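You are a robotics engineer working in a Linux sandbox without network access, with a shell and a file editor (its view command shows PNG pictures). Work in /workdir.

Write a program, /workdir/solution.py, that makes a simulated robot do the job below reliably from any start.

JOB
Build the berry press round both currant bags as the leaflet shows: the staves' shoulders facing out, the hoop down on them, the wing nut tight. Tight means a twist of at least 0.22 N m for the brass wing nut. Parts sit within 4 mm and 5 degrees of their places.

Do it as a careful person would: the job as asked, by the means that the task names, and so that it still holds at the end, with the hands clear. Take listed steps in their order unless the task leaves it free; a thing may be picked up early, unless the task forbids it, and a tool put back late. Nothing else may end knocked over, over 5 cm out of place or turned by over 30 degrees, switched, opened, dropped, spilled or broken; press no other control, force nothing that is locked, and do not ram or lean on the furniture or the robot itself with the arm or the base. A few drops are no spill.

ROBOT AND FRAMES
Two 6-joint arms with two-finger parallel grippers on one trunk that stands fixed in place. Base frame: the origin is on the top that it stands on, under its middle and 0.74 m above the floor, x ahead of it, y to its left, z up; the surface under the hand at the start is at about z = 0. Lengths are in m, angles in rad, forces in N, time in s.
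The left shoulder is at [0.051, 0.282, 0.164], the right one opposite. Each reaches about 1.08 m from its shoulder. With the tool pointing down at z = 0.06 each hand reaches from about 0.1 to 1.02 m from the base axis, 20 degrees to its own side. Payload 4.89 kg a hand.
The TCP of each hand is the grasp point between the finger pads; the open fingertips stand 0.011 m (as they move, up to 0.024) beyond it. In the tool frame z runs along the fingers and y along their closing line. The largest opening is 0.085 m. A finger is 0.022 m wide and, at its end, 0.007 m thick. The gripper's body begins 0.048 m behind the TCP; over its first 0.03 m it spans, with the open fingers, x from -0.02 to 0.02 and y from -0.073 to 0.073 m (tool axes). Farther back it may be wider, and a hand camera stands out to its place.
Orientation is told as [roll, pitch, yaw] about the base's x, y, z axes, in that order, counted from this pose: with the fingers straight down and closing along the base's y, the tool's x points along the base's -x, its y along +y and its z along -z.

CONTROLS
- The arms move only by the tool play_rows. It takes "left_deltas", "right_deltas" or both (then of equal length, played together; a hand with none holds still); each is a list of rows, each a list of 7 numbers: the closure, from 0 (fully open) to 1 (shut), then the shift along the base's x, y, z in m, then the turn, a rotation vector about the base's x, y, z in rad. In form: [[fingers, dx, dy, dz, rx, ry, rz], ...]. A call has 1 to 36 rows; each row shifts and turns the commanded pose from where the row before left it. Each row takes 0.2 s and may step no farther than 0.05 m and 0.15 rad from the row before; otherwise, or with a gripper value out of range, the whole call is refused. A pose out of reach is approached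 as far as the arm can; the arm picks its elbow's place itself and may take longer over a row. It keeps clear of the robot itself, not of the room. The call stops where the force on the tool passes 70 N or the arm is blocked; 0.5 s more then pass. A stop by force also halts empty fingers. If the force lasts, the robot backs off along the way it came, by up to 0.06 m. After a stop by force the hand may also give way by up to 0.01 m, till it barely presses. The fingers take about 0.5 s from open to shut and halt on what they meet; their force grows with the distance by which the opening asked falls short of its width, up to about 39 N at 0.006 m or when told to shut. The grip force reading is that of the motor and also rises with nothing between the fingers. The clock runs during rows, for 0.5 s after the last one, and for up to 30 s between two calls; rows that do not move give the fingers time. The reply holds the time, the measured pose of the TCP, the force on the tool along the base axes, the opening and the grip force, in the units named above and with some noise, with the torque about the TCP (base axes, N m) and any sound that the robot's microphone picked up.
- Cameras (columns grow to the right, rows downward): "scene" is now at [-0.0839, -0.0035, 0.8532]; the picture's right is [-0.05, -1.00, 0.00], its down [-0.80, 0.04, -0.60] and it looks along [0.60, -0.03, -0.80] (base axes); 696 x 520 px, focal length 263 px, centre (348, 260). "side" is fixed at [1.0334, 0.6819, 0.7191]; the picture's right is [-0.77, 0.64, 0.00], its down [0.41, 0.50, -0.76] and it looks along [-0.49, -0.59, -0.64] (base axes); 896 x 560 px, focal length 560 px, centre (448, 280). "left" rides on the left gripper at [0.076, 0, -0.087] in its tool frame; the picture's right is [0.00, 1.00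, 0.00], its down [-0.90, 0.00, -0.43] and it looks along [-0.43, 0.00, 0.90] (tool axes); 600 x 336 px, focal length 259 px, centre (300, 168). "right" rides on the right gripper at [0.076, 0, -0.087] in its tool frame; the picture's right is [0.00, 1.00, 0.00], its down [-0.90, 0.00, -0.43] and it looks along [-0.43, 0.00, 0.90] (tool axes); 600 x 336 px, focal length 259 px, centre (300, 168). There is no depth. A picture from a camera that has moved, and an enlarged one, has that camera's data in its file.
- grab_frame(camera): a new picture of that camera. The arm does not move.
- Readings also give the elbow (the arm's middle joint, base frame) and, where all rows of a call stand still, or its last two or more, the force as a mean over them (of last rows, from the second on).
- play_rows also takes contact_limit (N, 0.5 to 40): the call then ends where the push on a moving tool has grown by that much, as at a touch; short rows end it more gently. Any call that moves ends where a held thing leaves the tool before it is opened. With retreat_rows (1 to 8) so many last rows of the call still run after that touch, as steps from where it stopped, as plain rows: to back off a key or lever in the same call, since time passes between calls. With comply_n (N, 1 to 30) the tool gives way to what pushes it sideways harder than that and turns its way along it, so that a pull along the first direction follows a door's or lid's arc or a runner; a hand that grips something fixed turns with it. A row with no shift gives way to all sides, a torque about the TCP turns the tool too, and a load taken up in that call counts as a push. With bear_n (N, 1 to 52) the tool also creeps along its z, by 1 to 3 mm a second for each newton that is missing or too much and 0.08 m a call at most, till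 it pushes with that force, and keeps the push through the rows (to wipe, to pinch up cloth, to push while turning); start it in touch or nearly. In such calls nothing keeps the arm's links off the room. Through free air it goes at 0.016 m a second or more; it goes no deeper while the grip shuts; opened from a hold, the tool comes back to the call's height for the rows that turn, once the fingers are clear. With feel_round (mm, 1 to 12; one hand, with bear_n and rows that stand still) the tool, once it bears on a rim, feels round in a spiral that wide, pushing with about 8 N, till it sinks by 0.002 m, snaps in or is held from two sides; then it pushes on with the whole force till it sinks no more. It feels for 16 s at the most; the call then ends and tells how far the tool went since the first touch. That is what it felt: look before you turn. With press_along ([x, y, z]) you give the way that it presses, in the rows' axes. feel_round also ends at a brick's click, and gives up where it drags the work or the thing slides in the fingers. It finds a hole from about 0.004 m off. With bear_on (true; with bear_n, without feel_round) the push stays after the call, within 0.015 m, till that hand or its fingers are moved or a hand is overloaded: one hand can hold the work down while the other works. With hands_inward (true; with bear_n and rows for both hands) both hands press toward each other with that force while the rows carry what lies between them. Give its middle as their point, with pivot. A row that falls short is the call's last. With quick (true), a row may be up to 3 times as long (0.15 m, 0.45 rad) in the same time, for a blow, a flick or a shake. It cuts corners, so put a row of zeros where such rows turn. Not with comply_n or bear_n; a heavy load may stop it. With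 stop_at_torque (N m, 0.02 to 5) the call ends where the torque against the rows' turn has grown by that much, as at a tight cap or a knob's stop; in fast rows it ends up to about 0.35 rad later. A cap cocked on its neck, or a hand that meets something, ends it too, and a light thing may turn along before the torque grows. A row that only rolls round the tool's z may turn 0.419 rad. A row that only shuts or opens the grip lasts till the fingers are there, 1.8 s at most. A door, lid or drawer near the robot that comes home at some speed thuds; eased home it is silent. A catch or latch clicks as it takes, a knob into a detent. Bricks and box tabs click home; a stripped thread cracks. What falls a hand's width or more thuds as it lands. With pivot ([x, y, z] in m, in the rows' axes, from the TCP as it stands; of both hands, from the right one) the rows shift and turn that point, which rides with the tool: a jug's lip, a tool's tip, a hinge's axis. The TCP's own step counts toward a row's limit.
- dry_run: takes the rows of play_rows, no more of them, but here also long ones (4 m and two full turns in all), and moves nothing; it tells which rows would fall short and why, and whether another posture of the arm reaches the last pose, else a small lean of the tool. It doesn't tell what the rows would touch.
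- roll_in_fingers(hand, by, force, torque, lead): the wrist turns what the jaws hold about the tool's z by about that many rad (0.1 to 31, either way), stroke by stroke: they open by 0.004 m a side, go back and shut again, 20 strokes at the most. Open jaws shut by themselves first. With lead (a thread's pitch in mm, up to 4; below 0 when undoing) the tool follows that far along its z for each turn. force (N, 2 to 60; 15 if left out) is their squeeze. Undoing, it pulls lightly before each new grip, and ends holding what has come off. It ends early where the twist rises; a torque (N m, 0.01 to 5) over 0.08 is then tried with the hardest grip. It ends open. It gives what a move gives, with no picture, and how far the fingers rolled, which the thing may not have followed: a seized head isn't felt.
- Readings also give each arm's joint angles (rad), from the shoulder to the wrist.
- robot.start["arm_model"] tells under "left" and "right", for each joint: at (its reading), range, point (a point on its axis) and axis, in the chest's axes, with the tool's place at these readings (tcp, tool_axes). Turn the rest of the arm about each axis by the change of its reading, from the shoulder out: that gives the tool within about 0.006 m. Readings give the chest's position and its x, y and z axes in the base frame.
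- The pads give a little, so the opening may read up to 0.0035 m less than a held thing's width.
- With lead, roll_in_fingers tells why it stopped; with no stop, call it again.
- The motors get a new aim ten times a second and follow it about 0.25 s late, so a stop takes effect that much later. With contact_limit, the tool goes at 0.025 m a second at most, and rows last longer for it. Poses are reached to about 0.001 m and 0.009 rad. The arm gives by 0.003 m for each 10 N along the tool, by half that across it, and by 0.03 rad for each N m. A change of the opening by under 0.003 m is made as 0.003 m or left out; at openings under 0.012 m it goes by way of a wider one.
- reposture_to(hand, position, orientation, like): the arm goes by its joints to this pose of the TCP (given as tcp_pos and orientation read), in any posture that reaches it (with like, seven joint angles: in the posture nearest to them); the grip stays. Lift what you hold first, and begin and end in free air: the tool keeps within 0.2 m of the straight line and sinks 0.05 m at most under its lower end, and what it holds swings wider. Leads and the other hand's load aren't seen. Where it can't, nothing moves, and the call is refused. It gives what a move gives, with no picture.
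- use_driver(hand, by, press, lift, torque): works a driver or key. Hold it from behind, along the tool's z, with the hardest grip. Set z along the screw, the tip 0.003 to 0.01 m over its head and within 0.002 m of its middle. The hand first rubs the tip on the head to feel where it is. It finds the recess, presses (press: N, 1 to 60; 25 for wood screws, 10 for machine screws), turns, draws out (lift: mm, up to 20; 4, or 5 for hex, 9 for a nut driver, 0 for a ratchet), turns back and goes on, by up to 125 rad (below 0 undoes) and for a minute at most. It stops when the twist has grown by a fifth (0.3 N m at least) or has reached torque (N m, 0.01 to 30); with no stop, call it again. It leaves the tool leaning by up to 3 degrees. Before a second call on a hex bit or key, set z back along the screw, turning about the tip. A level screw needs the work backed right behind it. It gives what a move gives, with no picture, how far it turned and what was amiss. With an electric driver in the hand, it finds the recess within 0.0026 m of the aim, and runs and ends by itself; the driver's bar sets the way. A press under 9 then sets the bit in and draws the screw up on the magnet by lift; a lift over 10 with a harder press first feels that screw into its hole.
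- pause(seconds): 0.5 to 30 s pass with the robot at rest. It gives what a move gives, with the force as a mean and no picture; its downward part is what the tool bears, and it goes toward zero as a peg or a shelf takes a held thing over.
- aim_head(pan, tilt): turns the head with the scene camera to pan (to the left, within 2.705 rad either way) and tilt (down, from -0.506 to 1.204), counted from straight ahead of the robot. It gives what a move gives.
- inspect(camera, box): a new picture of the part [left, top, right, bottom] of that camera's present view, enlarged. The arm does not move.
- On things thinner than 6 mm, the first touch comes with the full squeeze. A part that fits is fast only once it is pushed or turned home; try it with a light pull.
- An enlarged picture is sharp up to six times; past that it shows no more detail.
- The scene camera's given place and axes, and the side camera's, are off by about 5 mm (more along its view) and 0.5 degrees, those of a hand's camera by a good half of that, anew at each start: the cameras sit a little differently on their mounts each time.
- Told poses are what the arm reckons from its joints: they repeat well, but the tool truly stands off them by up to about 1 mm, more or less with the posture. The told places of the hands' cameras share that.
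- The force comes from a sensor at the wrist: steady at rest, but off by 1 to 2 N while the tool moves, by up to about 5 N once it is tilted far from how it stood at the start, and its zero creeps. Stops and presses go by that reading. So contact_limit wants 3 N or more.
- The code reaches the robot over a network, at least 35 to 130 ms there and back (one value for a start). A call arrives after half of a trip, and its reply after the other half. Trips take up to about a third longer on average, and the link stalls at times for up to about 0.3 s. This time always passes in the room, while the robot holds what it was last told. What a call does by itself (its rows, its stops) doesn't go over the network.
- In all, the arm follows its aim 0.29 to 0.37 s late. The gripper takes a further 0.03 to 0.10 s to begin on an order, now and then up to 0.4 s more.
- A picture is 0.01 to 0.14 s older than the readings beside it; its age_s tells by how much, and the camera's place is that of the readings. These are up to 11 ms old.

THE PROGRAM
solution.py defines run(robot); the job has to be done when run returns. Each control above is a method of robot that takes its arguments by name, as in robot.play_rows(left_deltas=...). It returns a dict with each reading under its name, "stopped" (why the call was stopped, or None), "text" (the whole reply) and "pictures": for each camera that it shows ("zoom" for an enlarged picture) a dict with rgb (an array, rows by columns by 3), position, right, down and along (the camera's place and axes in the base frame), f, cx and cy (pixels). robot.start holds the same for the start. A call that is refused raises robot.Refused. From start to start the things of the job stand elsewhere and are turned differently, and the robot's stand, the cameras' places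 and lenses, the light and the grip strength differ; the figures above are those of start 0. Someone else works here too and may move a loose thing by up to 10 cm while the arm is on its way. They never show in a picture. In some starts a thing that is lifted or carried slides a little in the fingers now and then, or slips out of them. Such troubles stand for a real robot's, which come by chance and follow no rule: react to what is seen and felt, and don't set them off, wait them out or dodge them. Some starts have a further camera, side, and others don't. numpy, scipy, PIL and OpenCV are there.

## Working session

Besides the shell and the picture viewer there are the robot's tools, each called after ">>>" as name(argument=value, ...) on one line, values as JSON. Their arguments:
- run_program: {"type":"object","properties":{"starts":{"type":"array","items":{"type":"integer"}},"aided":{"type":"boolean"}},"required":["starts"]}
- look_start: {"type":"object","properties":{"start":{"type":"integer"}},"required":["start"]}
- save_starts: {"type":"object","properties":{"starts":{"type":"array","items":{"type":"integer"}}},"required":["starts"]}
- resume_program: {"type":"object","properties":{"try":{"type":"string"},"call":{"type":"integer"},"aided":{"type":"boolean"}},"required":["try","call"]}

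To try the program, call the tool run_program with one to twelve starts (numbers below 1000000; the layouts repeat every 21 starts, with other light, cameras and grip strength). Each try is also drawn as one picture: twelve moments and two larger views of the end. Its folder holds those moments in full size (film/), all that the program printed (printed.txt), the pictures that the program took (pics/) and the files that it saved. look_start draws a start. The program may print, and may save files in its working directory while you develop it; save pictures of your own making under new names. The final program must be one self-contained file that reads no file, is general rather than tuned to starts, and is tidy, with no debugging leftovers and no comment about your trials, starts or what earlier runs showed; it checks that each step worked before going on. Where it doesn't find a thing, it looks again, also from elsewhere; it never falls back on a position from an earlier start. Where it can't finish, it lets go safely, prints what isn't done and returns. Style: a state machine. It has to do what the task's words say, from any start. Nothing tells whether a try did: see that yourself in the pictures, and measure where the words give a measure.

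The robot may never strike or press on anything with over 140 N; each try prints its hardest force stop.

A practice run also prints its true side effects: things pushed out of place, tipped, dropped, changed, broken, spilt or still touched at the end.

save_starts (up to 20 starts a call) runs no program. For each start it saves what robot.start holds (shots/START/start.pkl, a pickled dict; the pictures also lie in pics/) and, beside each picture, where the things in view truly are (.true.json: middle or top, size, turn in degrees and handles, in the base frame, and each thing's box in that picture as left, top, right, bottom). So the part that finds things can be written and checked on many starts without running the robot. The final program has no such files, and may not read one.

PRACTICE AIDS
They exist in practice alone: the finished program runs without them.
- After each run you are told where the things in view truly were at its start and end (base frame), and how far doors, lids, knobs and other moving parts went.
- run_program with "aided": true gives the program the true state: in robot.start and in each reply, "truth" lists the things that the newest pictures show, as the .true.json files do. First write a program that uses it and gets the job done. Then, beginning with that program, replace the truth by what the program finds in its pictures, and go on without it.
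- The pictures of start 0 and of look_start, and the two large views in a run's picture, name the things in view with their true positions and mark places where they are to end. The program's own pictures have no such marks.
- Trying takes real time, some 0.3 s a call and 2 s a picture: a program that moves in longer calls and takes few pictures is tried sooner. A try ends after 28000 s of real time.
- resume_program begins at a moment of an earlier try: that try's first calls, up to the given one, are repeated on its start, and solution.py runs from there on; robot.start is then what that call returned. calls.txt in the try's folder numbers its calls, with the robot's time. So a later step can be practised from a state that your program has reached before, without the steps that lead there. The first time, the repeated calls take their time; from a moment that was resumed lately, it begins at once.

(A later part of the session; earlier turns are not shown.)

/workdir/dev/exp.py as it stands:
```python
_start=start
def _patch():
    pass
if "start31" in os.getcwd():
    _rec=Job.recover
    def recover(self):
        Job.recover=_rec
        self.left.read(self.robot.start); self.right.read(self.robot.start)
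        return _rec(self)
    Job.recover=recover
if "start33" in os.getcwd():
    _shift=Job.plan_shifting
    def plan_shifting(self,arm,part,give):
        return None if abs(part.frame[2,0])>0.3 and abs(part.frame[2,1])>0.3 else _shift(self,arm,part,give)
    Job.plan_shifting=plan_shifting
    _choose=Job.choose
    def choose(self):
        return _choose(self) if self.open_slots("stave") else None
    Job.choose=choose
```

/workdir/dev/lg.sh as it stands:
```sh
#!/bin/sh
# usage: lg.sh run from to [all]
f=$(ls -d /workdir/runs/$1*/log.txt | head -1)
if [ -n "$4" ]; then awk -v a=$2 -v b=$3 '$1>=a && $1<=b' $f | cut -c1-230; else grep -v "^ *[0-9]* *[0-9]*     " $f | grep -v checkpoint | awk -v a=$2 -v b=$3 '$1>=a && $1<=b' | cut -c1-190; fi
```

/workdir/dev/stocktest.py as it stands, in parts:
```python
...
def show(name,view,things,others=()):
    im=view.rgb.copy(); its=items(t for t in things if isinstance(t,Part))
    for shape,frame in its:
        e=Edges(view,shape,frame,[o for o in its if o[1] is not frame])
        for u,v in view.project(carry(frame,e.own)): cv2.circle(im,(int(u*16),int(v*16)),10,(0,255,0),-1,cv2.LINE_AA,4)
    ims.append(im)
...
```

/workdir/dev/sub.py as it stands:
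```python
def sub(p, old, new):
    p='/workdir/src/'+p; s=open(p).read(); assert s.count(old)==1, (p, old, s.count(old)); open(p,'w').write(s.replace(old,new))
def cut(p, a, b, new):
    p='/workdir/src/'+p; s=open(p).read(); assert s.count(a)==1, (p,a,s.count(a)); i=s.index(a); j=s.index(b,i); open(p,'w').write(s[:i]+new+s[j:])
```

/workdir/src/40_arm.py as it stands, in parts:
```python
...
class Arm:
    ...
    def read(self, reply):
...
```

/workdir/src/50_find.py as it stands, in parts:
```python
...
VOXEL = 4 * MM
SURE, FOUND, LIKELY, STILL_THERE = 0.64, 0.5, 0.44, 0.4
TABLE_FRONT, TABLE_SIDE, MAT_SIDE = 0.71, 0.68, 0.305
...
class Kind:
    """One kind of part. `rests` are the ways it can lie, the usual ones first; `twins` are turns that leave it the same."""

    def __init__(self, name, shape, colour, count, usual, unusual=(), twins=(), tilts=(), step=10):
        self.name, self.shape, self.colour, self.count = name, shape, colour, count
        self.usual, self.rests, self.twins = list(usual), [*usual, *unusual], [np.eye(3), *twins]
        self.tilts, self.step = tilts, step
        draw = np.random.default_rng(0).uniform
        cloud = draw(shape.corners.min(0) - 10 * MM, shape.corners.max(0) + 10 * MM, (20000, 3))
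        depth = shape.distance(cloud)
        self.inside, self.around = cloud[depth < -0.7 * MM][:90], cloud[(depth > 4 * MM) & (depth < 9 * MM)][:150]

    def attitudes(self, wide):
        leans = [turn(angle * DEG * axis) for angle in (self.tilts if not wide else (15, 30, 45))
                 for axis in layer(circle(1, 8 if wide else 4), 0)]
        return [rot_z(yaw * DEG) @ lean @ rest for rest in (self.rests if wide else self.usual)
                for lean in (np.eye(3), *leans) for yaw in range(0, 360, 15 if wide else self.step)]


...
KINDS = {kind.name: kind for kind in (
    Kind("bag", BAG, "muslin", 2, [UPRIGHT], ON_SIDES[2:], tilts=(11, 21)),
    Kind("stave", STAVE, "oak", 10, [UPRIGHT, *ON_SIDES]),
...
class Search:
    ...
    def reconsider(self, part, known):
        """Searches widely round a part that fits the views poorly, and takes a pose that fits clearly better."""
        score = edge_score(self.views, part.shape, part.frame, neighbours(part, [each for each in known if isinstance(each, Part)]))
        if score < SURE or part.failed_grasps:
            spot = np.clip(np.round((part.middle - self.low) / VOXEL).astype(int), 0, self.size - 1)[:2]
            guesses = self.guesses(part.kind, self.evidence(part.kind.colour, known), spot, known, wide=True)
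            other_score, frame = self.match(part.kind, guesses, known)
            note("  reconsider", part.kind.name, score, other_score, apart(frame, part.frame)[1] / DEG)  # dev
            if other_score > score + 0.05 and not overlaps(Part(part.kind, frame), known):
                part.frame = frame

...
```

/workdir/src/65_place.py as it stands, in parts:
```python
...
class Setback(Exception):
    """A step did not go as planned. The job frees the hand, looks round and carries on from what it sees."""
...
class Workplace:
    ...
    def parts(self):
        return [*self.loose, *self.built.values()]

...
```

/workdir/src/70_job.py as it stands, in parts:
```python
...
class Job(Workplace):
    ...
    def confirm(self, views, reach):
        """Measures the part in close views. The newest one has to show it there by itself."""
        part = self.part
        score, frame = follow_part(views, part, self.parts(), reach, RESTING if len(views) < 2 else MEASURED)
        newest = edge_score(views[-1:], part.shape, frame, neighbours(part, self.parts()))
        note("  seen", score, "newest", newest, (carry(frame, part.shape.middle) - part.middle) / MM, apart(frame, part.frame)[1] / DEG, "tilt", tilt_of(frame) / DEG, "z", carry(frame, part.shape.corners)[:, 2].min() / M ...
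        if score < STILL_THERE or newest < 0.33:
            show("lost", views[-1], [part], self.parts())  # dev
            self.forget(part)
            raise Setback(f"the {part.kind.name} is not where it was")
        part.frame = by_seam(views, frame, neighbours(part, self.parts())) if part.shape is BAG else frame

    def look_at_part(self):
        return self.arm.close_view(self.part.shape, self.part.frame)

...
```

>>> resume_program(try="030_start31", call=582)

```text
start 31: the program ran to its end; ended at 1355 s after 104 calls; force stops 0; side effects: none; picture: runs/032_start31/film.png
truly, at the start (base frame, m): red press base middle [0.458, -0.121, 0.099], turned -91.0 degrees; oak press stave middle [0.634, -0.641, 0.009], turned 61.0 degrees; oak press stave middle [0.402, -0.461, 0.056], turned -180.0 degrees; oak press stave middle [0.35, -0.402, 0.048], turned -69.0 degrees; oak press stave middle [0.349, -0.274, 0.048], turned -180.0 degrees; oak press stave middle [0.428, -0.368, 0.056], turned 1.0 degrees; oak press stave middle [0.565, -0.599, 0.009], turned 116.0 degrees; oak press stave middle [0.506, -0.615, 0.015], turned 172.0 degrees; oak press stave middle [0.345, -0.355, 0.048], turned 17.0 degrees; oak press stave middle [0.467, -0.349, 0.056], turned 0.0 degrees; oak press stave middle [0.467, -0.293, 0.056], turned 0.0 degrees; muslin currant bag middle [0.525, -0.364, 0.043], turned -84.0 degrees; half-round press board middle [0.606, 0.274, 0.022], turned 93.0 degrees; dark press block middle [0.469, 0.336, 0.02], turned 17.0 degrees; muslin currant bag middle [0.595, -0.494, 0.043], turned 3.0 degrees; half-round press board middle [0.618, 0.13, 0.022], turned -87.0 degrees
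truly, at the end (base frame, m): red press base middle [0.458, -0.121, 0.099], turned -91.0 degrees; oak press stave middle [0.467, -0.188, 0.078], turned -91.0 degrees; oak press stave middle [0.404, -0.14, 0.078], turned -163.0 degrees; oak press stave middle [0.531, -0.144, 0.078], turned -19.0 degrees; oak press stave middle [0.508, -0.068, 0.078], turned 53.0 degrees; oak press stave middle [0.532, -0.102, 0.078], turned 17.0 degrees; oak press stave middle [0.427, -0.174, 0.078], turned -127.0 degrees; oak press stave middle [0.506, -0.176, 0.078], turned -56.0 degrees; oak press stave middle [0.405, -0.099, 0.078], turned 161.0 degrees; oak press stave middle [0.429, -0.067, 0.078], turned 125.0 degrees; oak press stave middle [0.469, -0.054, 0.078], turned 88.0 degrees; muslin currant bag middle [0.437, -0.119, 0.065], turned 91.0 degrees; half-round press board middle [0.436, -0.121, 0.114], turned 89.0 degrees; dark press block middle [0.468, -0.146, 0.14], turned 90.0 degrees; muslin currant bag middle [0.497, -0.123, 0.065], turned -92.0 degrees; half-round press board middle [0.5, -0.123, 0.114], turned -91.0 degrees
  final hoop 0 0.757 0.583 0.384
  final board 0 0.697 0.86 0.348
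  final board 1 0.711 0.385 0.368
  final block 1 0.686 1.42 0.906
  final block 0 0.725 0.976 1.11
  final plate 0 0.739 0.873 0.533
The press is built and its nut is tight.
```

```bash
cd /workdir && rm dev/exp.py; : > dev/resume.txt; dev/lg.sh 031_start33 586 800 | grep -v -E "audit|again|leaflet|base|checkpoint" | cut -c1-150; grep -E "spindle|stroke|twist" runs/032_start31/log.txt | cut -c1-120 | head -8
```

```text
 612   593 stock right missing {}
 612   606 == stave None right [0.405 -0.211 0.028] merit 0.319 16 10 give 0 t 1082.2
 615   616   seen 0.866 newest 0.866 [0.555 0.159 -0.06] 0.179 tilt 90.1 z 11.7
 618   617   seen 0.861 newest 0.827 [-0.16 -0.295 -0.467] 0.181 tilt 90.1 z 11.4
 621   620   gripped 0 33.1 [-0.8 -0.6 0.3]
 624   625   in hand 0.815 0.765 [-0.093 -0.186 -0.021] [-2.4 -0.1 0.1] 35
 627   628   lowered [-0.236 -0.533 0.07] [-0.1 -0.2 1.1] [0.03 -0.04 0.02] True
 633   632   seen 0.451 newest 0.437 [6 1.6 2.5] 149.4 tilt 89.9 z 16.4
 633   637 == stave None right [0.561 -0.299 0.026] merit 1.05 16 10 give 0 t 1135.5
 636   642   seen 0.605 newest 0.665 [1.9 -5.7 -0] 179.7 tilt 90.1 z 16.7
 636   647 == stave None right [0.563 -0.305 0.026] merit 1.05 16 10 give 0 t 1146.0
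 640   655   seen 0.698 newest 0.758 [-2.3 7.2 -0.1] 179.7 tilt 90.2 z 16.6
 640   660 == stave None right [0.56 -0.298 0.026] merit 0.944 16 10 give 0 t 1161.9
 643   665   seen 0.638 newest 0.638 [-1 -13.2 -0] 0.0824 tilt 90.2 z 16.6
 643   670 == stave None right [0.559 -0.311 0.026] merit 0.944 16 10 give 0 t 1173.3
 646   674   seen 0.687 newest 0.687 [-0.2 -0.9 -0] 0.237 tilt 90 z 16.7
 649   677   seen 0.616 newest 0.557 [0.025 -0.416 0.382] 0.494 tilt 90.4 z 16.9
 652   680   gripped 0 32.8 [-0.4 0.2 0.6]
 654   683 !! Setback the right arm did not arrive: stopped in row 15 (right hand): the held thing left the tool; the commanded pose is now the measur
 683   707 stock right missing {}
 683   710 == stave None right [0.51 -0.302 0.018] merit 0.439 6 10 give 0 t 1217.3
 686   718   seen 0.932 newest 0.932 [0.071 0.264 -0.029] 0.25 tilt 90.1 z 8.64
 689   720   seen 0.949 newest 0.917 [0.233 0.277 -0.653] 0.321 tilt 90.3 z 7.91
 692   723   gripped 0 32.6 [-0.4 -0.1 0.3]
 695   730   in hand 0.837 0.785 [0.091 0.063 -0.216] [-0.244 0.296 0.231] 30
 698   734   lowered [0.305 -0.248 0.703] [0.8 -0.4 1.1] [0.05 0.08 -0.05] True
 704   738   seen 0.907 newest 0.813 [-0.1 0.2 0.9] 0.215 tilt 0.0686 z 8.71
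 704   739 == stave 5 right [0.525 -0.3 0.057] merit 0.955 16 10 give 0 t 1265.2
 707   743   seen 0.816 newest 0.816 [0.349 -0.068 0.003] 0.292 tilt 0.206 z 8.67
 710   745   seen 0.864 newest 0.883 [0.165 0.338 0.361] 0.109 tilt 0.157 z 9.04
 713   747   gripped 0.2 32.9 [0 -0.8 -0.1]
 717   757   in hand 0.853 0.803 [-0.105 -0.577 0.518] [-0.029 -0.119 0.148] 12.2
 721   766   lowered [0.308 0.421 0.744] [-0.6 -0.4 0.9] [0.09 -0.09 0.01] True
 728   771   seen 0.808 newest 0.742 [-0.017 0.021 0.781] 0.268 tilt 0.108 z 30.8
 728   771   misfit 1.07 0.321
 608   627   nut on spindle 0.748 [-0.3 -0.5 7]
 615   645   stroke 1 [466.2 -120.9 175.3] -2.9 [-3.9 -3.6 1.5] [-0.13 0.07 0.03] 30.4 False
 623   657   stroke 2 [465.5 -120.8 174.3] -2.9 [-8.9 0.1 2.8] [0.17 0.2 0.02] 30.4 False
 631   672   stroke 3 [466.7 -121.1 172.4] -2.9 [-6.6 -4.5 2.6] [0.1 -0.06 0.02] 30.4 False
 639   692   stroke 4 [466.4 -120.6 170.8] -2.9 [-2.7 -6 2.5] [0.11 0 0] 30.4 False
 647   708   stroke 5 [465.5 -121.5 169.7] -2.9 [-8.3 -1.7 1.9] [0.06 0.13 0.01] 30.4 False
 655   730   stroke 6 [466.8 -121.0 168.0] -2.9 [-3.5 -4.8 1.6] [-0.13 0.01 0.03] 30.4 False
 663   742   stroke 7 [468.8 -121.1 167.9] 1.82 [0 -0.5 -0.3] [0.11 -0.04 -0.2] 30.4 True
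```

```bash
cd /workdir && cat > /tmp/p.py <<'EOF'
exec(open('/workdir/dev/sub.py').read())
sub('50_find.py', '''    """One kind of part. `rests` are the ways it can lie, the usual ones first; `twins` are turns that leave it the same."""

    def __init__(self, name, shape, colour, count, usual, unusual=(), twins=(), tilts=(), step=10):
''', '''    """One kind of part.

    `rests` are the ways it can lie, the usual ones first, `twins` are turns that leave it the same,
    and `sure` is the edge score from which on its pose is not doubted.
    """

    def __init__(self, name, shape, colour, count, usual, unusual=(), twins=(), tilts=(), step=10, sure=0.64):
''')
sub('50_find.py', "self.tilts, self.step = tilts, step", "self.tilts, self.step, self.sure = tilts, step, sure")
sub('50_find.py', "ON_SIDES[2:], tilts=(11, 21)),", "ON_SIDES[2:], tilts=(11, 21), sure=0.52),")
sub('50_find.py', "SURE, FOUND, LIKELY, STILL_THERE = 0.64, 0.5, 0.44, 0.4", "FOUND, LIKELY, STILL_THERE = 0.5, 0.44, 0.4")
sub('50_find.py', "if score < SURE or part.failed_grasps:", "if score < part.kind.sure or part.failed_grasps:")
sub('70_job.py', '''            raise Setback(f"the {part.kind.name} is not where it was")
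''', '''            raise Setback(f"the {part.kind.name} is not where it was")
        if score < part.kind.sure and len(views) > 1 and not part.failed_grasps:
            show("doubt", views[-1], [part], self.parts())  # dev
            raise Setback(f"the {part.kind.name} does not lie as it seemed")
''')
EOF
python3 /tmp/p.py && ./build.sh
```

```text
2391 solution.py
```

>>> run_program(starts=[39,42,43,45,46,47,48])

```text
start 39: the program ran to its end; ended at 1381 s after 715 calls; force stops 0; side effects: none; picture: runs/033_start39/film.png
truly, at the start (base frame, m): red press base middle [0.451, -0.069, 0.099], turned 84.0 degrees; oak press stave middle [0.503, -0.465, 0.056], turned -165.0 degrees; oak press stave middle [0.309, -0.454, 0.015], turned 93.0 degrees; oak press stave middle [0.402, -0.355, 0.056], turned -180.0 degrees; oak press stave middle [0.402, -0.299, 0.056], turned -180.0 degrees; oak press stave middle [0.365, -0.243, 0.048], turned 170.0 degrees; oak press stave middle [0.623, -0.491, 0.056], turned -77.0 degrees; oak press stave middle [0.622, -0.433, 0.056], turned 96.0 degrees; oak press stave middle [0.346, -0.314, 0.048], turned 93.0 degrees; oak press stave middle [0.467, -0.299, 0.056], turned 0.0 degrees; oak press stave middle [0.467, -0.243, 0.056], turned 0.0 degrees; muslin currant bag middle [0.659, -0.246, 0.041], turned -166.0 degrees; half-round press board middle [0.652, 0.404, 0.019], turned -47.0 degrees; dark press block middle [0.511, 0.399, 0.02], turned -93.0 degrees; muslin currant bag middle [0.55, -0.295, 0.043], turned 77.0 degrees; half-round press board middle [0.619, 0.168, 0.022], turned -97.0 degrees
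truly, at the end (base frame, m): red press base middle [0.451, -0.069, 0.099], turned 84.0 degrees; oak press stave middle [0.502, -0.095, 0.078], turned -24.0 degrees; oak press stave middle [0.475, -0.126, 0.078], turned -61.0 degrees; oak press stave middle [0.376, -0.081, 0.078], turned -168.0 degrees; oak press stave middle [0.38, -0.04, 0.078], turned 156.0 degrees; oak press stave middle [0.486, -0.018, 0.078], turned 48.0 degrees; oak press stave middle [0.434, -0.134, 0.078], turned -97.0 degrees; oak press stave middle [0.396, -0.117, 0.078], turned -132.0 degrees; oak press stave middle [0.507, -0.054, 0.078], turned 12.0 degrees; oak press stave middle [0.407, -0.009, 0.078], turned 120.0 degrees; oak press stave middle [0.448, -0.001, 0.078], turned 85.0 degrees; muslin currant bag middle [0.47, -0.07, 0.065], turned -96.0 degrees; half-round press board middle [0.409, -0.065, 0.114], turned 85.0 degrees; dark press block middle [0.446, -0.043, 0.14], turned 84.0 degrees; muslin currant bag middle [0.411, -0.064, 0.065], turned 85.0 degrees; half-round press board middle [0.475, -0.072, 0.114], turned -95.0 degrees
!! Setback the right arm did not arrive: stopped in row 9 (right hand): the held thing left the tool; the commanded pose is now the measured one
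  final hoop 0 0.666 0.866 0.804
  final board 1 0.605 2.26 0.444
  final board 0 0.671 1.17 0.649
  final block 0 0.579 1.02 0.508
  final block 1 0.685 3.01 0.777
  final plate 0 0.731 0.697 0.566
The press is built and its nut is tight.

start 42: the program ran to its end; ended at 1199 s after 611 calls; force stops 0; side effects: none; picture: runs/033_start42/film.png
truly, at the start (base frame, m): red press base middle [0.479, -0.011, 0.099], turned 94.0 degrees; oak press stave middle [0.419, -0.435, 0.056], turned -178.0 degrees; oak press stave middle [0.362, -0.423, 0.048], turned 153.0 degrees; oak press stave middle [0.416, -0.323, 0.056], turned -178.0 degrees; oak press stave middle [0.343, -0.256, 0.048], turned -91.0 degrees; oak press stave middle [0.346, -0.326, 0.048], turned 76.0 degrees; oak press stave middle [0.544, -0.44, 0.056], turned 60.0 degrees; oak press stave middle [0.53, -0.375, 0.056], turned -77.0 degrees; oak press stave middle [0.48, -0.321, 0.056], turned 2.0 degrees; oak press stave middle [0.345, -0.206, 0.048], turned 128.0 degrees; oak press stave middle [0.477, -0.209, 0.056], turned 2.0 degrees; muslin currant bag middle [0.557, -0.249, 0.043], turned 92.0 degrees; half-round press board middle [0.654, 0.365, 0.021], turned 74.0 degrees; dark press block middle [0.658, 0.461, 0.012], turned 81.0 degrees; muslin currant bag middle [0.637, -0.433, 0.043], turned -100.0 degrees; half-round press board middle [0.609, 0.233, 0.022], turned -90.0 degrees
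truly, at the end (base frame, m): red press base middle [0.479, -0.011, 0.099], turned 94.0 degrees; oak press stave middle [0.512, -0.063, 0.078], turned -50.0 degrees; oak press stave middle [0.434, -0.069, 0.078], turned -121.0 degrees; oak press stave middle [0.404, 0.004, 0.078], turned 166.0 degrees; oak press stave middle [0.531, 0.013, 0.078], turned 22.0 degrees; oak press stave middle [0.535, -0.028, 0.078], turned -14.0 degrees; oak press stave middle [0.474, -0.079, 0.078], turned -85.0 degrees; oak press stave middle [0.407, -0.038, 0.078], turned -157.0 degrees; oak press stave middle [0.426, 0.039, 0.078], turned 130.0 degrees; oak press stave middle [0.505, 0.045, 0.078], turned 58.0 degrees; oak press stave middle [0.464, 0.054, 0.078], turned 94.0 degrees; muslin currant bag middle [0.499, -0.01, 0.065], turned -84.0 degrees; half-round press board middle [0.437, -0.016, 0.114], turned 95.0 degrees; dark press block middle [0.468, 0.012, 0.14], turned -85.0 degrees; muslin currant bag middle [0.439, -0.016, 0.065], turned 93.0 degrees; half-round press board middle [0.502, -0.01, 0.114], turned -86.0 degrees
  final hoop 0 0.771 0.792 0.265
  final board 1 0.692 1.57 0.392
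  final board 0 0.721 1.33 0.679
  final block 0 0.696 1.7 0.897
  final block 1 0.738 1.37 0.849
  final plate 0 0.765 0.809 0.868
The press is built and its nut is tight.

start 43: the program ran to its end; ended at 1343 s after 657 calls; force stops 0; side effects: none; picture: runs/033_start43/film.png
truly, at the start (base frame, m): red press base middle [0.451, -0.058, 0.099], turned 89.0 degrees; oak press stave middle [0.526, -0.476, 0.056], turned -51.0 degrees; oak press stave middle [0.641, -0.378, 0.056], turned -16.0 degrees; oak press stave middle [0.402, -0.355, 0.056], turned -180.0 degrees; oak press stave middle [0.402, -0.299, 0.056], turned -180.0 degrees; oak press stave middle [0.342, -0.315, 0.048], turned 109.0 degrees; oak press stave middle [0.6, -0.581, 0.009], turned 59.0 degrees; oak press stave middle [0.641, -0.447, 0.056], turned -120.0 degrees; oak press stave middle [0.467, -0.355, 0.056], turned 0.0 degrees; oak press stave middle [0.467, -0.299, 0.056], turned 0.0 degrees; oak press stave middle [0.345, -0.222, 0.048], turned 97.0 degrees; muslin currant bag middle [0.663, -0.198, 0.039], turned -5.0 degrees; half-round press board middle [0.595, 0.391, 0.022], turned -168.0 degrees; dark press block middle [0.467, 0.384, 0.02], turned 87.0 degrees; muslin currant bag middle [0.513, -0.333, 0.043], turned -87.0 degrees; half-round press board middle [0.648, 0.128, 0.021], turned 111.0 degrees
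truly, at the end (base frame, m): red press base middle [0.451, -0.058, 0.099], turned 89.0 degrees; oak press stave middle [0.402, -0.112, 0.078], turned -127.0 degrees; oak press stave middle [0.377, -0.078, 0.078], turned -163.0 degrees; oak press stave middle [0.505, -0.08, 0.078], turned -19.0 degrees; oak press stave middle [0.505, -0.038, 0.078], turned 18.0 degrees; oak press stave middle [0.378, -0.037, 0.078], turned 161.0 degrees; oak press stave middle [0.441, -0.125, 0.078], turned -90.0 degrees; oak press stave middle [0.48, -0.113, 0.078], turned -55.0 degrees; oak press stave middle [0.481, -0.005, 0.078], turned 53.0 degrees; oak press stave middle [0.403, -0.004, 0.078], turned 125.0 degrees; oak press stave middle [0.442, 0.009, 0.078], turned 89.0 degrees; muslin currant bag middle [0.411, -0.059, 0.065], turned 88.0 degrees; half-round press board middle [0.474, -0.059, 0.114], turned -90.0 degrees; dark press block middle [0.443, -0.033, 0.14], turned 89.0 degrees; muslin currant bag middle [0.472, -0.06, 0.065], turned -91.0 degrees; half-round press board middle [0.409, -0.058, 0.114], turned 89.0 degrees
  final hoop 0 0.771 0.6 0.324
  final board 0 0.671 0.571 0.473
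  final board 1 0.682 0.928 1.2
  final block 0 0.68 1.28 0.24
  final block 1 0.744 1.9 0.432
  final plate 0 0.772 0.984 0.678
The press is built and its nut is tight.

start 45: the program ran to its end; ended at 1452 s after 748 calls; force stops 0; side effects: none; picture: runs/033_start45/film.png
truly, at the start (base frame, m): red press base middle [0.487, 0.082, 0.099], turned 93.0 degrees; oak press stave middle [0.305, -0.315, 0.009], turned -91.0 degrees; oak press stave middle [0.597, -0.07, 0.056], turned 24.0 degrees; oak press stave middle [0.402, -0.205, 0.056], turned 180.0 degrees; oak press stave middle [0.362, -0.091, 0.048], turned 170.0 degrees; oak press stave middle [0.3, -0.184, 0.009], turned 1.0 degrees; oak press stave middle [0.499, -0.253, 0.056], turned -79.0 degrees; oak press stave middle [0.607, -0.3, 0.056], turned -105.0 degrees; oak press stave middle [0.467, -0.205, 0.056], turned 0.0 degrees; oak press stave middle [0.402, -0.101, 0.056], turned 2.0 degrees; oak press stave middle [0.35, -0.229, 0.048], turned -21.0 degrees; muslin currant bag middle [0.556, -0.156, 0.043], turned -91.0 degrees; half-round press board middle [0.637, 0.556, 0.022], turned 48.0 degrees; dark press block middle [0.465, 0.561, 0.018], turned -53.0 degrees; muslin currant bag middle [0.55, -0.275, 0.043], turned -90.0 degrees; half-round press board middle [0.623, 0.323, 0.022], turned -85.0 degrees
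truly, at the end (base frame, m): red press base middle [0.487, 0.082, 0.099], turned 93.0 degrees; oak press stave middle [0.48, 0.015, 0.078], turned -87.0 degrees; oak press stave middle [0.474, 0.148, 0.078], turned 93.0 degrees; oak press stave middle [0.413, 0.099, 0.078], turned 165.0 degrees; oak press stave middle [0.435, 0.134, 0.078], turned 129.0 degrees; oak press stave middle [0.441, 0.026, 0.078], turned -123.0 degrees; oak press stave middle [0.542, 0.064, 0.078], turned -15.0 degrees; oak press stave middle [0.52, 0.03, 0.078], turned -51.0 degrees; oak press stave middle [0.54, 0.105, 0.078], turned 21.0 degrees; oak press stave middle [0.514, 0.138, 0.078], turned 56.0 degrees; oak press stave middle [0.415, 0.058, 0.078], turned -159.0 degrees; muslin currant bag middle [0.507, 0.083, 0.065], turned -92.0 degrees; half-round press board middle [0.446, 0.08, 0.114], turned 92.0 degrees; dark press block middle [0.478, 0.059, 0.14], turned 90.0 degrees; muslin currant bag middle [0.449, 0.08, 0.065], turned 92.0 degrees; half-round press board middle [0.51, 0.083, 0.114], turned -87.0 degrees
!! Setback the left arm did not arrive: stopped in row 19 (left hand): the held thing left the tool; the commanded pose is now the measured one
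  final hoop 0 0.796 0.718 1.07
  final board 1 0.667 0.91 0.283
  final board 0 0.716 0.669 0.283
  final block 0 0.626 2.08 3.31
  final block 1 0.707 1.67 0.499
  final plate 0 0.768 1.39 0.546
The press is built and its nut is tight.

start 46: the program ran to its end; ended at 1367 s after 695 calls; force stops 0; side effects: none; picture: runs/033_start46/film.png
truly, at the start (base frame, m): red press base middle [0.465, -0.021, 0.099], turned 85.0 degrees; oak press stave middle [0.629, -0.22, 0.056], turned 130.0 degrees; oak press stave middle [0.558, -0.445, 0.056], turned 156.0 degrees; oak press stave middle [0.402, -0.305, 0.056], turned 180.0 degrees; oak press stave middle [0.31, -0.244, 0.009], turned -5.0 degrees; oak press stave middle [0.344, -0.317, 0.048], turned -92.0 degrees; oak press stave middle [0.503, -0.378, 0.056], turned -1.0 degrees; oak press stave middle [0.454, -0.513, 0.015], turned -9.0 degrees; oak press stave middle [0.467, -0.305, 0.056], turned 0.0 degrees; oak press stave middle [0.467, -0.249, 0.056], turned 0.0 degrees; oak press stave middle [0.467, -0.193, 0.056], turned 0.0 degrees; muslin currant bag middle [0.546, -0.235, 0.043], turned 90.0 degrees; half-round press board middle [0.578, 0.434, 0.022], turned -85.0 degrees; dark press block middle [0.447, 0.43, 0.02], turned 116.0 degrees; muslin currant bag middle [0.614, -0.389, 0.043], turned -2.0 degrees; half-round press board middle [0.648, 0.187, 0.021], turned 78.0 degrees
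truly, at the end (base frame, m): red press base middle [0.465, -0.021, 0.099], turned 85.0 degrees; oak press stave middle [0.42, 0.038, 0.078], turned 120.0 degrees; oak press stave middle [0.411, -0.07, 0.078], turned -131.0 degrees; oak press stave middle [0.393, 0.006, 0.078], turned 157.0 degrees; oak press stave middle [0.449, -0.087, 0.078], turned -95.0 degrees; oak press stave middle [0.517, -0.046, 0.078], turned -24.0 degrees; oak press stave middle [0.389, -0.035, 0.078], turned -167.0 degrees; oak press stave middle [0.489, -0.077, 0.078], turned -59.0 degrees; oak press stave middle [0.52, -0.004, 0.078], turned 13.0 degrees; oak press stave middle [0.499, 0.031, 0.078], turned 50.0 degrees; oak press stave middle [0.461, 0.047, 0.078], turned 85.0 degrees; muslin currant bag middle [0.424, -0.018, 0.065], turned 81.0 degrees; half-round press board middle [0.487, -0.022, 0.114], turned -95.0 degrees; dark press block middle [0.457, 0.007, 0.14], turned 85.0 degrees; muslin currant bag middle [0.484, -0.022, 0.065], turned -96.0 degrees; half-round press board middle [0.421, -0.018, 0.114], turned 85.0 degrees
  final hoop 0 0.77 0.858 0.847
  final board 0 0.742 1.96 0.59
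  final board 1 0.638 0.607 0.321
  final block 0 0.639 1.14 0.483
  final block 1 0.737 1.27 0.703
  final plate 0 0.797 0.998 0.28
The press is built and its nut is tight.

start 47: the program ran to its end; ended at 1415 s after 738 calls; force stops 0; side effects: none; picture: runs/033_start47/film.png
truly, at the start (base frame, m): red press base middle [0.464, 0.081, 0.099], turned 92.0 degrees; oak press stave middle [0.503, -0.418, 0.015], turned -21.0 degrees; oak press stave middle [0.402, -0.261, 0.056], turned -180.0 degrees; oak press stave middle [0.342, -0.083, 0.048], turned 132.0 degrees; oak press stave middle [0.326, -0.221, 0.009], turned -39.0 degrees; oak press stave middle [0.343, -0.137, 0.048], turned 31.0 degrees; oak press stave middle [0.437, -0.336, 0.056], turned 0.0 degrees; oak press stave middle [0.502, -0.191, 0.056], turned 3.0 degrees; oak press stave middle [0.467, -0.205, 0.056], turned 0.0 degrees; oak press stave middle [0.467, -0.149, 0.056], turned 0.0 degrees; oak press stave middle [0.467, -0.093, 0.056], turned 0.0 degrees; muslin currant bag middle [0.552, -0.1, 0.043], turned -178.0 degrees; half-round press board middle [0.634, 0.547, 0.022], turned -34.0 degrees; dark press block middle [0.409, 0.568, 0.016], turned -90.0 degrees; muslin currant bag middle [0.645, -0.313, 0.043], turned 0.0 degrees; half-round press board middle [0.649, 0.304, 0.02], turned -11.0 degrees
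truly, at the end (base frame, m): red press base middle [0.464, 0.081, 0.099], turned 92.0 degrees; oak press stave middle [0.455, 0.014, 0.078], turned -88.0 degrees; oak press stave middle [0.391, 0.059, 0.078], turned -161.0 degrees; oak press stave middle [0.492, 0.136, 0.078], turned 56.0 degrees; oak press stave middle [0.495, 0.027, 0.078], turned -53.0 degrees; oak press stave middle [0.517, 0.103, 0.078], turned 20.0 degrees; oak press stave middle [0.416, 0.025, 0.078], turned -124.0 degrees; oak press stave middle [0.39, 0.1, 0.078], turned 164.0 degrees; oak press stave middle [0.518, 0.061, 0.078], turned -16.0 degrees; oak press stave middle [0.413, 0.134, 0.078], turned 128.0 degrees; oak press stave middle [0.452, 0.147, 0.078], turned 91.0 degrees; muslin currant bag middle [0.483, 0.081, 0.065], turned -89.0 degrees; half-round press board middle [0.486, 0.081, 0.114], turned -89.0 degrees; dark press block middle [0.456, 0.106, 0.14], turned -88.0 degrees; muslin currant bag middle [0.423, 0.08, 0.065], turned 94.0 degrees; half-round press board middle [0.422, 0.08, 0.114], turned 91.0 degrees
!! Setback no bag is in sight
  final hoop 0 0.702 1.34 0.361
  final board 0 0.683 1.02 0.649
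  final board 1 0.578 0.681 0.418
  final block 0 0.57 3.49 0.201
  final block 1 0.669 2.52 0.977
  final plate 0 0.74 0.666 0.376
The press is built and its nut is tight.

start 48: the program ran to its end; ended at 1242 s after 664 calls; force stops 0; side effects: none; picture: runs/033_start48/film.png
truly, at the start (base frame, m): red press base middle [0.472, -0.1, 0.099], turned 90.0 degrees; oak press stave middle [0.444, -0.62, 0.009], turned 90.0 degrees; oak press stave middle [0.432, -0.539, 0.056], turned -41.0 degrees; oak press stave middle [0.347, -0.42, 0.048], turned -53.0 degrees; oak press stave middle [0.349, -0.361, 0.048], turned 101.0 degrees; oak press stave middle [0.402, -0.293, 0.056], turned -180.0 degrees; oak press stave middle [0.533, -0.475, 0.056], turned 134.0 degrees; oak press stave middle [0.529, -0.397, 0.056], turned 116.0 degrees; oak press stave middle [0.467, -0.405, 0.056], turned 0.0 degrees; oak press stave middle [0.467, -0.349, 0.056], turned 0.0 degrees; oak press stave middle [0.346, -0.27, 0.048], turned 133.0 degrees; muslin currant bag middle [0.572, -0.261, 0.043], turned -19.0 degrees; half-round press board middle [0.615, 0.333, 0.022], turned 15.0 degrees; dark press block middle [0.439, 0.361, 0.018], turned 40.0 degrees; muslin currant bag middle [0.57, -0.565, 0.041], turned 103.0 degrees; half-round press board middle [0.634, 0.065, 0.022], turned -83.0 degrees
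truly, at the end (base frame, m): red press base middle [0.472, -0.1, 0.099], turned 90.0 degrees; oak press stave middle [0.502, -0.154, 0.078], turned -53.0 degrees; oak press stave middle [0.462, -0.167, 0.078], turned -90.0 degrees; oak press stave middle [0.526, -0.121, 0.078], turned -18.0 degrees; oak press stave middle [0.526, -0.079, 0.078], turned 18.0 degrees; oak press stave middle [0.462, -0.033, 0.078], turned 90.0 degrees; oak press stave middle [0.422, -0.154, 0.078], turned -126.0 degrees; oak press stave middle [0.399, -0.079, 0.078], turned 162.0 degrees; oak press stave middle [0.399, -0.121, 0.078], turned -162.0 degrees; oak press stave middle [0.423, -0.046, 0.078], turned 126.0 degrees; oak press stave middle [0.502, -0.046, 0.078], turned 54.0 degrees; muslin currant bag middle [0.431, -0.1, 0.065], turned 88.0 degrees; half-round press board middle [0.494, -0.101, 0.114], turned -90.0 degrees; dark press block middle [0.462, -0.126, 0.14], turned 91.0 degrees; muslin currant bag middle [0.491, -0.101, 0.065], turned -90.0 degrees; half-round press board middle [0.429, -0.101, 0.114], turned 90.0 degrees
!! Setback the left arm did not arrive: stopped in row 11 (left hand): the held thing left the tool; the commanded pose is now the measured one
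  final hoop 0 0.749 1.07 0.463
  final board 1 0.717 1.05 0.127
  final board 0 0.696 0.845 0.311
  final block 0 0.669 0.8 0.602
  final block 1 0.774 0.518 0.86
  final plate 0 0.752 0.78 0.606
The press is built and its nut is tight.
```

```bash
cd /workdir; cat dev/creep.py; python3 dev/creep.py 033 030; for s in 39 45 46 47; do echo == $s; grep -E "== (bag|block|board|plate)|misfit|twist|stroke" runs/033_start$s/log.txt | awk '/==/{k=$4; printf "\n%s:", k} /misfit/{if(k) printf " %s/%s",$4,$5; k=k=="bag"?"":k} /twist/{printf " T%s",$5} /stroke/{printf " s"}'; echo; done
```

```text
exec(open('/workdir/dev/ck.py').read())
KEYS=(('block',0),('block',1),('plate',0),('board',0),('board',1),('hoop',0))
def measure(job,views,nut):
    s,bf=follow_part(views,Thing(job.basket(),job.base.frame),job.parts(),3*MM,SETTLED); out=[]
    for key in KEYS:
        p=job.built[key]; others=list(job.built.values())+[Part(KINDS['nut'],bf@PLACES['nut'][0])]*nut
        sc,f=follow_part(views,p,others,4*MM,RESTING); loc=inverse(bf)@f; pl=PLACES[key[0]][key[1]]
        dd=carry(loc,p.shape.middle)-carry(pl,p.shape.middle); a=wrap(2*(heading(loc[:,0])-heading(pl[:,0])))/2
        out.append([dd[0]*1e3,dd[1]*1e3,a/DEG])
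    return np.array(out),bf
def track(d):
    L=open(d+'/log.txt').read().splitlines()
    if not any(' final ' in l for l in L): return
    get=run_views(d); ck=sorted(glob.glob(d+'/ck*nut.pkl'))[-1]; job=load_ck(ck); c0=int(os.path.basename(ck)[2:6])
    cf=int(next(l for l in L if ' final ' in l).split()[0]); tw=[l for l in L if ' twist ' in l]; ct=int(tw[0].split()[0])
    pre=[int(l.split()[0]) for l in L if ' seen ' in l and c0<int(l.split()[0])<ct][-4:]
    a,b0=measure(job,[get(c) for c in pre],1); b,b1=measure(job,[get(cf),get(cf-2)],1)
    print(os.path.basename(d),'steps',len(tw),'base turned',round(wrap(heading(b1[:,0])-heading(b0[:,0]))/DEG,1),'last',tw[-1].split('twist')[1][:30])
    print('   pre ',' '.join(f"{k[0][:3]}({x:+.1f},{y:+.1f},{t:+.1f})" for k,(x,y,t) in zip(KEYS,a)))
    print('   move',' '.join(f"{k[0][:3]}({x:+.1f},{y:+.1f},{t:+.1f})" for k,(x,y,t) in zip(KEYS,b-a)),flush=True)
for a in sys.argv[1:]:
    for d in sorted(glob.glob('/workdir/runs/'+a+'*')):
        try: track(d)
        except Exception as e: print(d,repr(e))
033_start39 steps 2 base turned 0.4 last  1.63 0.68 0.675 30.4 1334.2
   pre  blo(+0.4,-1.0,+0.2) blo(+0.2,-2.8,+0.3) pla(-0.2,-0.8,-0.0) boa(-1.2,+0.0,+1.2) boa(-1.5,-2.2,+0.6) hoo(-0.2,+0.1,-0.3)
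   move blo(+0.5,+0.4,-0.1) blo(-0.5,-0.2,-0.6) pla(+0.3,+0.7,+0.0) boa(+0.8,+0.5,-1.2) boa(+0.4,+0.3,-0.3) hoo(+0.3,+0.5,-0.4)
033_start42 steps 2 base turned -0.0 last  1.62 0.42 0.776 31.2 1155.4
   pre  blo(-1.7,-0.0,+0.5) blo(-0.6,-0.5,+0.5) pla(-0.0,-0.2,+0.3) boa(-1.1,+0.6,+0.3) boa(+0.2,-1.3,+0.4) hoo(-1.1,+0.1,-0.1)
   move blo(-0.1,-0.2,+0.0) blo(-0.7,-0.3,-0.1) pla(+0.4,+0.1,+0.7) boa(-0.2,-0.1,+0.4) boa(-0.1,-0.2,-0.6) hoo(+0.4,+0.3,+0.1)
033_start43 steps 2 base turned 0.0 last  1.62 0.62 0.988 30.4 1296.7
   pre  blo(-0.3,-0.7,-0.1) blo(+0.6,-1.2,-0.0) pla(+0.2,-0.1,-0.1) boa(-0.9,+0.2,+0.4) boa(-0.2,-0.5,+0.9) hoo(-0.0,+0.5,-0.4)
   move blo(+0.4,-0.2,-0.0) blo(-0.1,-0.3,-0.2) pla(+0.6,+0.6,-0.2) boa(+0.5,+0.1,-0.3) boa(+0.8,+0.0,+0.3) hoo(+0.5,+0.2,+0.2)
033_start45 steps 2 base turned 0.1 last  1.64 0.5 0.658 31.2 1410.4
   pre  blo(+2.1,+0.2,-2.7) blo(+0.5,-1.2,+0.1) pla(+0.1,-0.6,+0.1) boa(-0.5,-0.1,-0.6) boa(+0.1,-0.7,+0.2) hoo(-0.8,-0.6,+1.0)
   move blo(+0.1,-0.1,-0.5) blo(-0.3,-0.2,-0.5) pla(+0.8,+0.6,+0.1) boa(+0.4,+0.1,+0.5) boa(+0.1,-0.0,-0.3) hoo(+0.5,+0.2,+0.0)
033_start46 steps 2 base turned 0.0 last  1.58 0.45 0.541 31.2 1325.5
   pre  blo(-0.5,-0.6,-0.2) blo(+1.2,-0.4,+0.2) pla(-0.4,-0.4,-0.1) boa(-1.2,+1.5,+0.0) boa(-0.3,-0.3,+0.0) hoo(+0.4,-0.3,+0.8)
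   move blo(+0.4,-0.0,-0.0) blo(+0.1,+0.2,-0.2) pla(+0.7,+0.7,+0.1) boa(+0.1,+0.3,+0.2) boa(+0.4,+0.0,+0.0) hoo(+0.5,+0.2,+0.1)
033_start47 steps 2 base turned 0.3 last  1.67 0.54 0.795 30.9 1395.0
   pre  blo(-0.3,-2.6,+0.1) blo(+0.4,-2.6,+0.9) pla(+0.0,-0.0,-0.0) boa(-0.3,-0.3,+0.3) boa(-0.6,-0.3,-0.3) hoo(-0.6,-1.5,+0.8)
   move blo(+0.2,-0.3,-0.4) blo(-0.2,+0.4,-0.5) pla(+0.5,+0.5,+0.1) boa(+1.1,+0.3,-0.7) boa(+0.9,+0.3,+0.4) hoo(+0.7,+0.5,-0.5)
033_start48 steps 2 base turned 0.0 last  1.62 0.48 -0.0323 30.4 1223.8
   pre  blo(-1.0,+0.3,+0.2) blo(+0.4,+0.3,+0.8) pla(+0.7,-0.1,+0.1) boa(-0.6,+0.5,+0.2) boa(-0.7,-0.4,+0.3) hoo(-1.1,+0.2,-0.1)
   move blo(+0.4,+0.4,+0.3) blo(-0.4,+0.1,-0.5) pla(+0.2,+0.4,+0.1) boa(+0.2,+0.2,-0.1) boa(+0.1,-0.1,-0.3) hoo(+0.4,+0.4,-0.1)
030_start30 steps 2 base turned 0.1 last  1.6 0.43 -0.0274 30.8 1549.1
   pre  blo(+0.3,-1.0,-0.6) blo(+0.3,+0.2,+0.3) pla(+0.2,-0.5,+0.1) boa(-0.7,+1.2,+1.1) boa(-0.1,-0.7,-0.6) hoo(-0.4,+0.2,-0.7)
   move blo(+0.5,-0.7,+0.0) blo(+0.2,-0.1,-0.2) pla(+0.6,+0.5,+0.2) boa(+0.4,+0.0,+0.1) boa(+1.2,-0.0,+1.3) hoo(+0.4,+0.2,+0.3)
030_start32 steps 2 base turned -0.1 last  1.66 0.58 0.728 31 1123.3
   pre  blo(-0.6,-1.6,+0.5) blo(+0.3,-1.7,-0.6) pla(-0.1,-0.5,+0.1) boa(+0.1,+0.0,+0.2) boa(+0.5,-1.0,-0.2) hoo(-1.0,+0.1,+0.8)
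   move blo(+0.4,-0.4,+0.4) blo(-0.4,-0.2,+0.0) pla(+0.5,+0.4,+0.3) boa(+0.3,-0.1,+0.0) boa(+0.0,-0.1,-0.2) hoo(+0.3,+0.2,+0.2)
030_start36 steps 2 base turned 0.1 last  1.65 0.55 0.784 30.8 1135.0
   pre  blo(+0.3,-0.6,-0.2) blo(+0.9,-0.9,+0.0) pla(+0.5,-0.3,-0.2) boa(-1.3,-0.6,-0.0) boa(+0.0,-1.9,-0.2) hoo(-0.1,-0.7,-0.4)
   move blo(+0.4,-0.2,+0.5) blo(+0.0,-0.1,-0.2) pla(+0.5,+0.3,+0.1) boa(+0.4,+0.0,-0.2) boa(+0.0,-0.2,-0.1) hoo(+0.3,+0.1,+0.1)
030_start37 steps 2 base turned -0.1 last  1.38 0.61 1.15 30.5 1266.6
   pre  blo(+0.4,+1.3,+0.2) blo(-1.1,-1.1,+0.2) pla(-0.3,-0.8,-0.7) boa(-1.0,+0.6,+0.7) boa(-0.6,-0.9,-0.7) hoo(+0.1,+0.1,-0.1)
   move blo(+0.2,+0.1,-0.7) blo(-0.0,-0.2,-0.5) pla(+0.7,+0.3,-0.0) boa(+0.8,-0.2,-0.6) boa(+1.2,-0.5,+1.2) hoo(+0.6,+0.2,+0.1)
030_start38 steps 2 base turned 0.1 last  1.56 0.72 -0.157 30.4 1316.2
   pre  blo(-0.7,-0.5,+0.4) blo(+0.4,-2.2,-0.0) pla(+0.2,-0.7,-0.1) boa(+0.5,+0.4,+0.4) boa(-0.8,-1.9,-0.2) hoo(-0.2,-1.0,+0.8)
   move blo(+0.0,-0.5,-0.0) blo(-0.2,-0.1,-0.2) pla(+0.1,+0.5,-0.1) boa(+0.6,+0.1,-0.6) boa(+0.1,-0.1,-0.4) hoo(+0.2,+0.4,-0.5)
== 39

bag: 2.28/0.184
bag: 2.03/0.234
board: 1.99/0.823
board: 1.35/0.642
block: 0.43/0.123
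block: 2.4/0.451
plate: 0.957/0.316 s s s s s s s T0.52 T0.68
== 45

bag: 1.26/3.01
bag: 1.19/0.25
board:
board: 0.714/0.191
board: 0.543/0.502
block: 2.83/2.84
block: 1.04/0.251
plate: 1.1/0.348 s s s s s s s T0.51 T0.5
== 46

bag: 2.23/0.874
bag: 1.49/0.634
board: 1.72/0.249
board: 0.68/0.338
block: 0.623/0.353
block: 1.28/0.221
plate: 1.15/0.143 s s s s s s s T0.52 T0.45
== 47

bag: 1.23/0.525
bag: 1.38/0.708
board: 0.873/0.262
board: 0.762/0.363
block: 2.18/0.452
block: 2.26/0.565
plate:
plate: 0.747/0.222 s s s s s s s T0.5 T0.54
```

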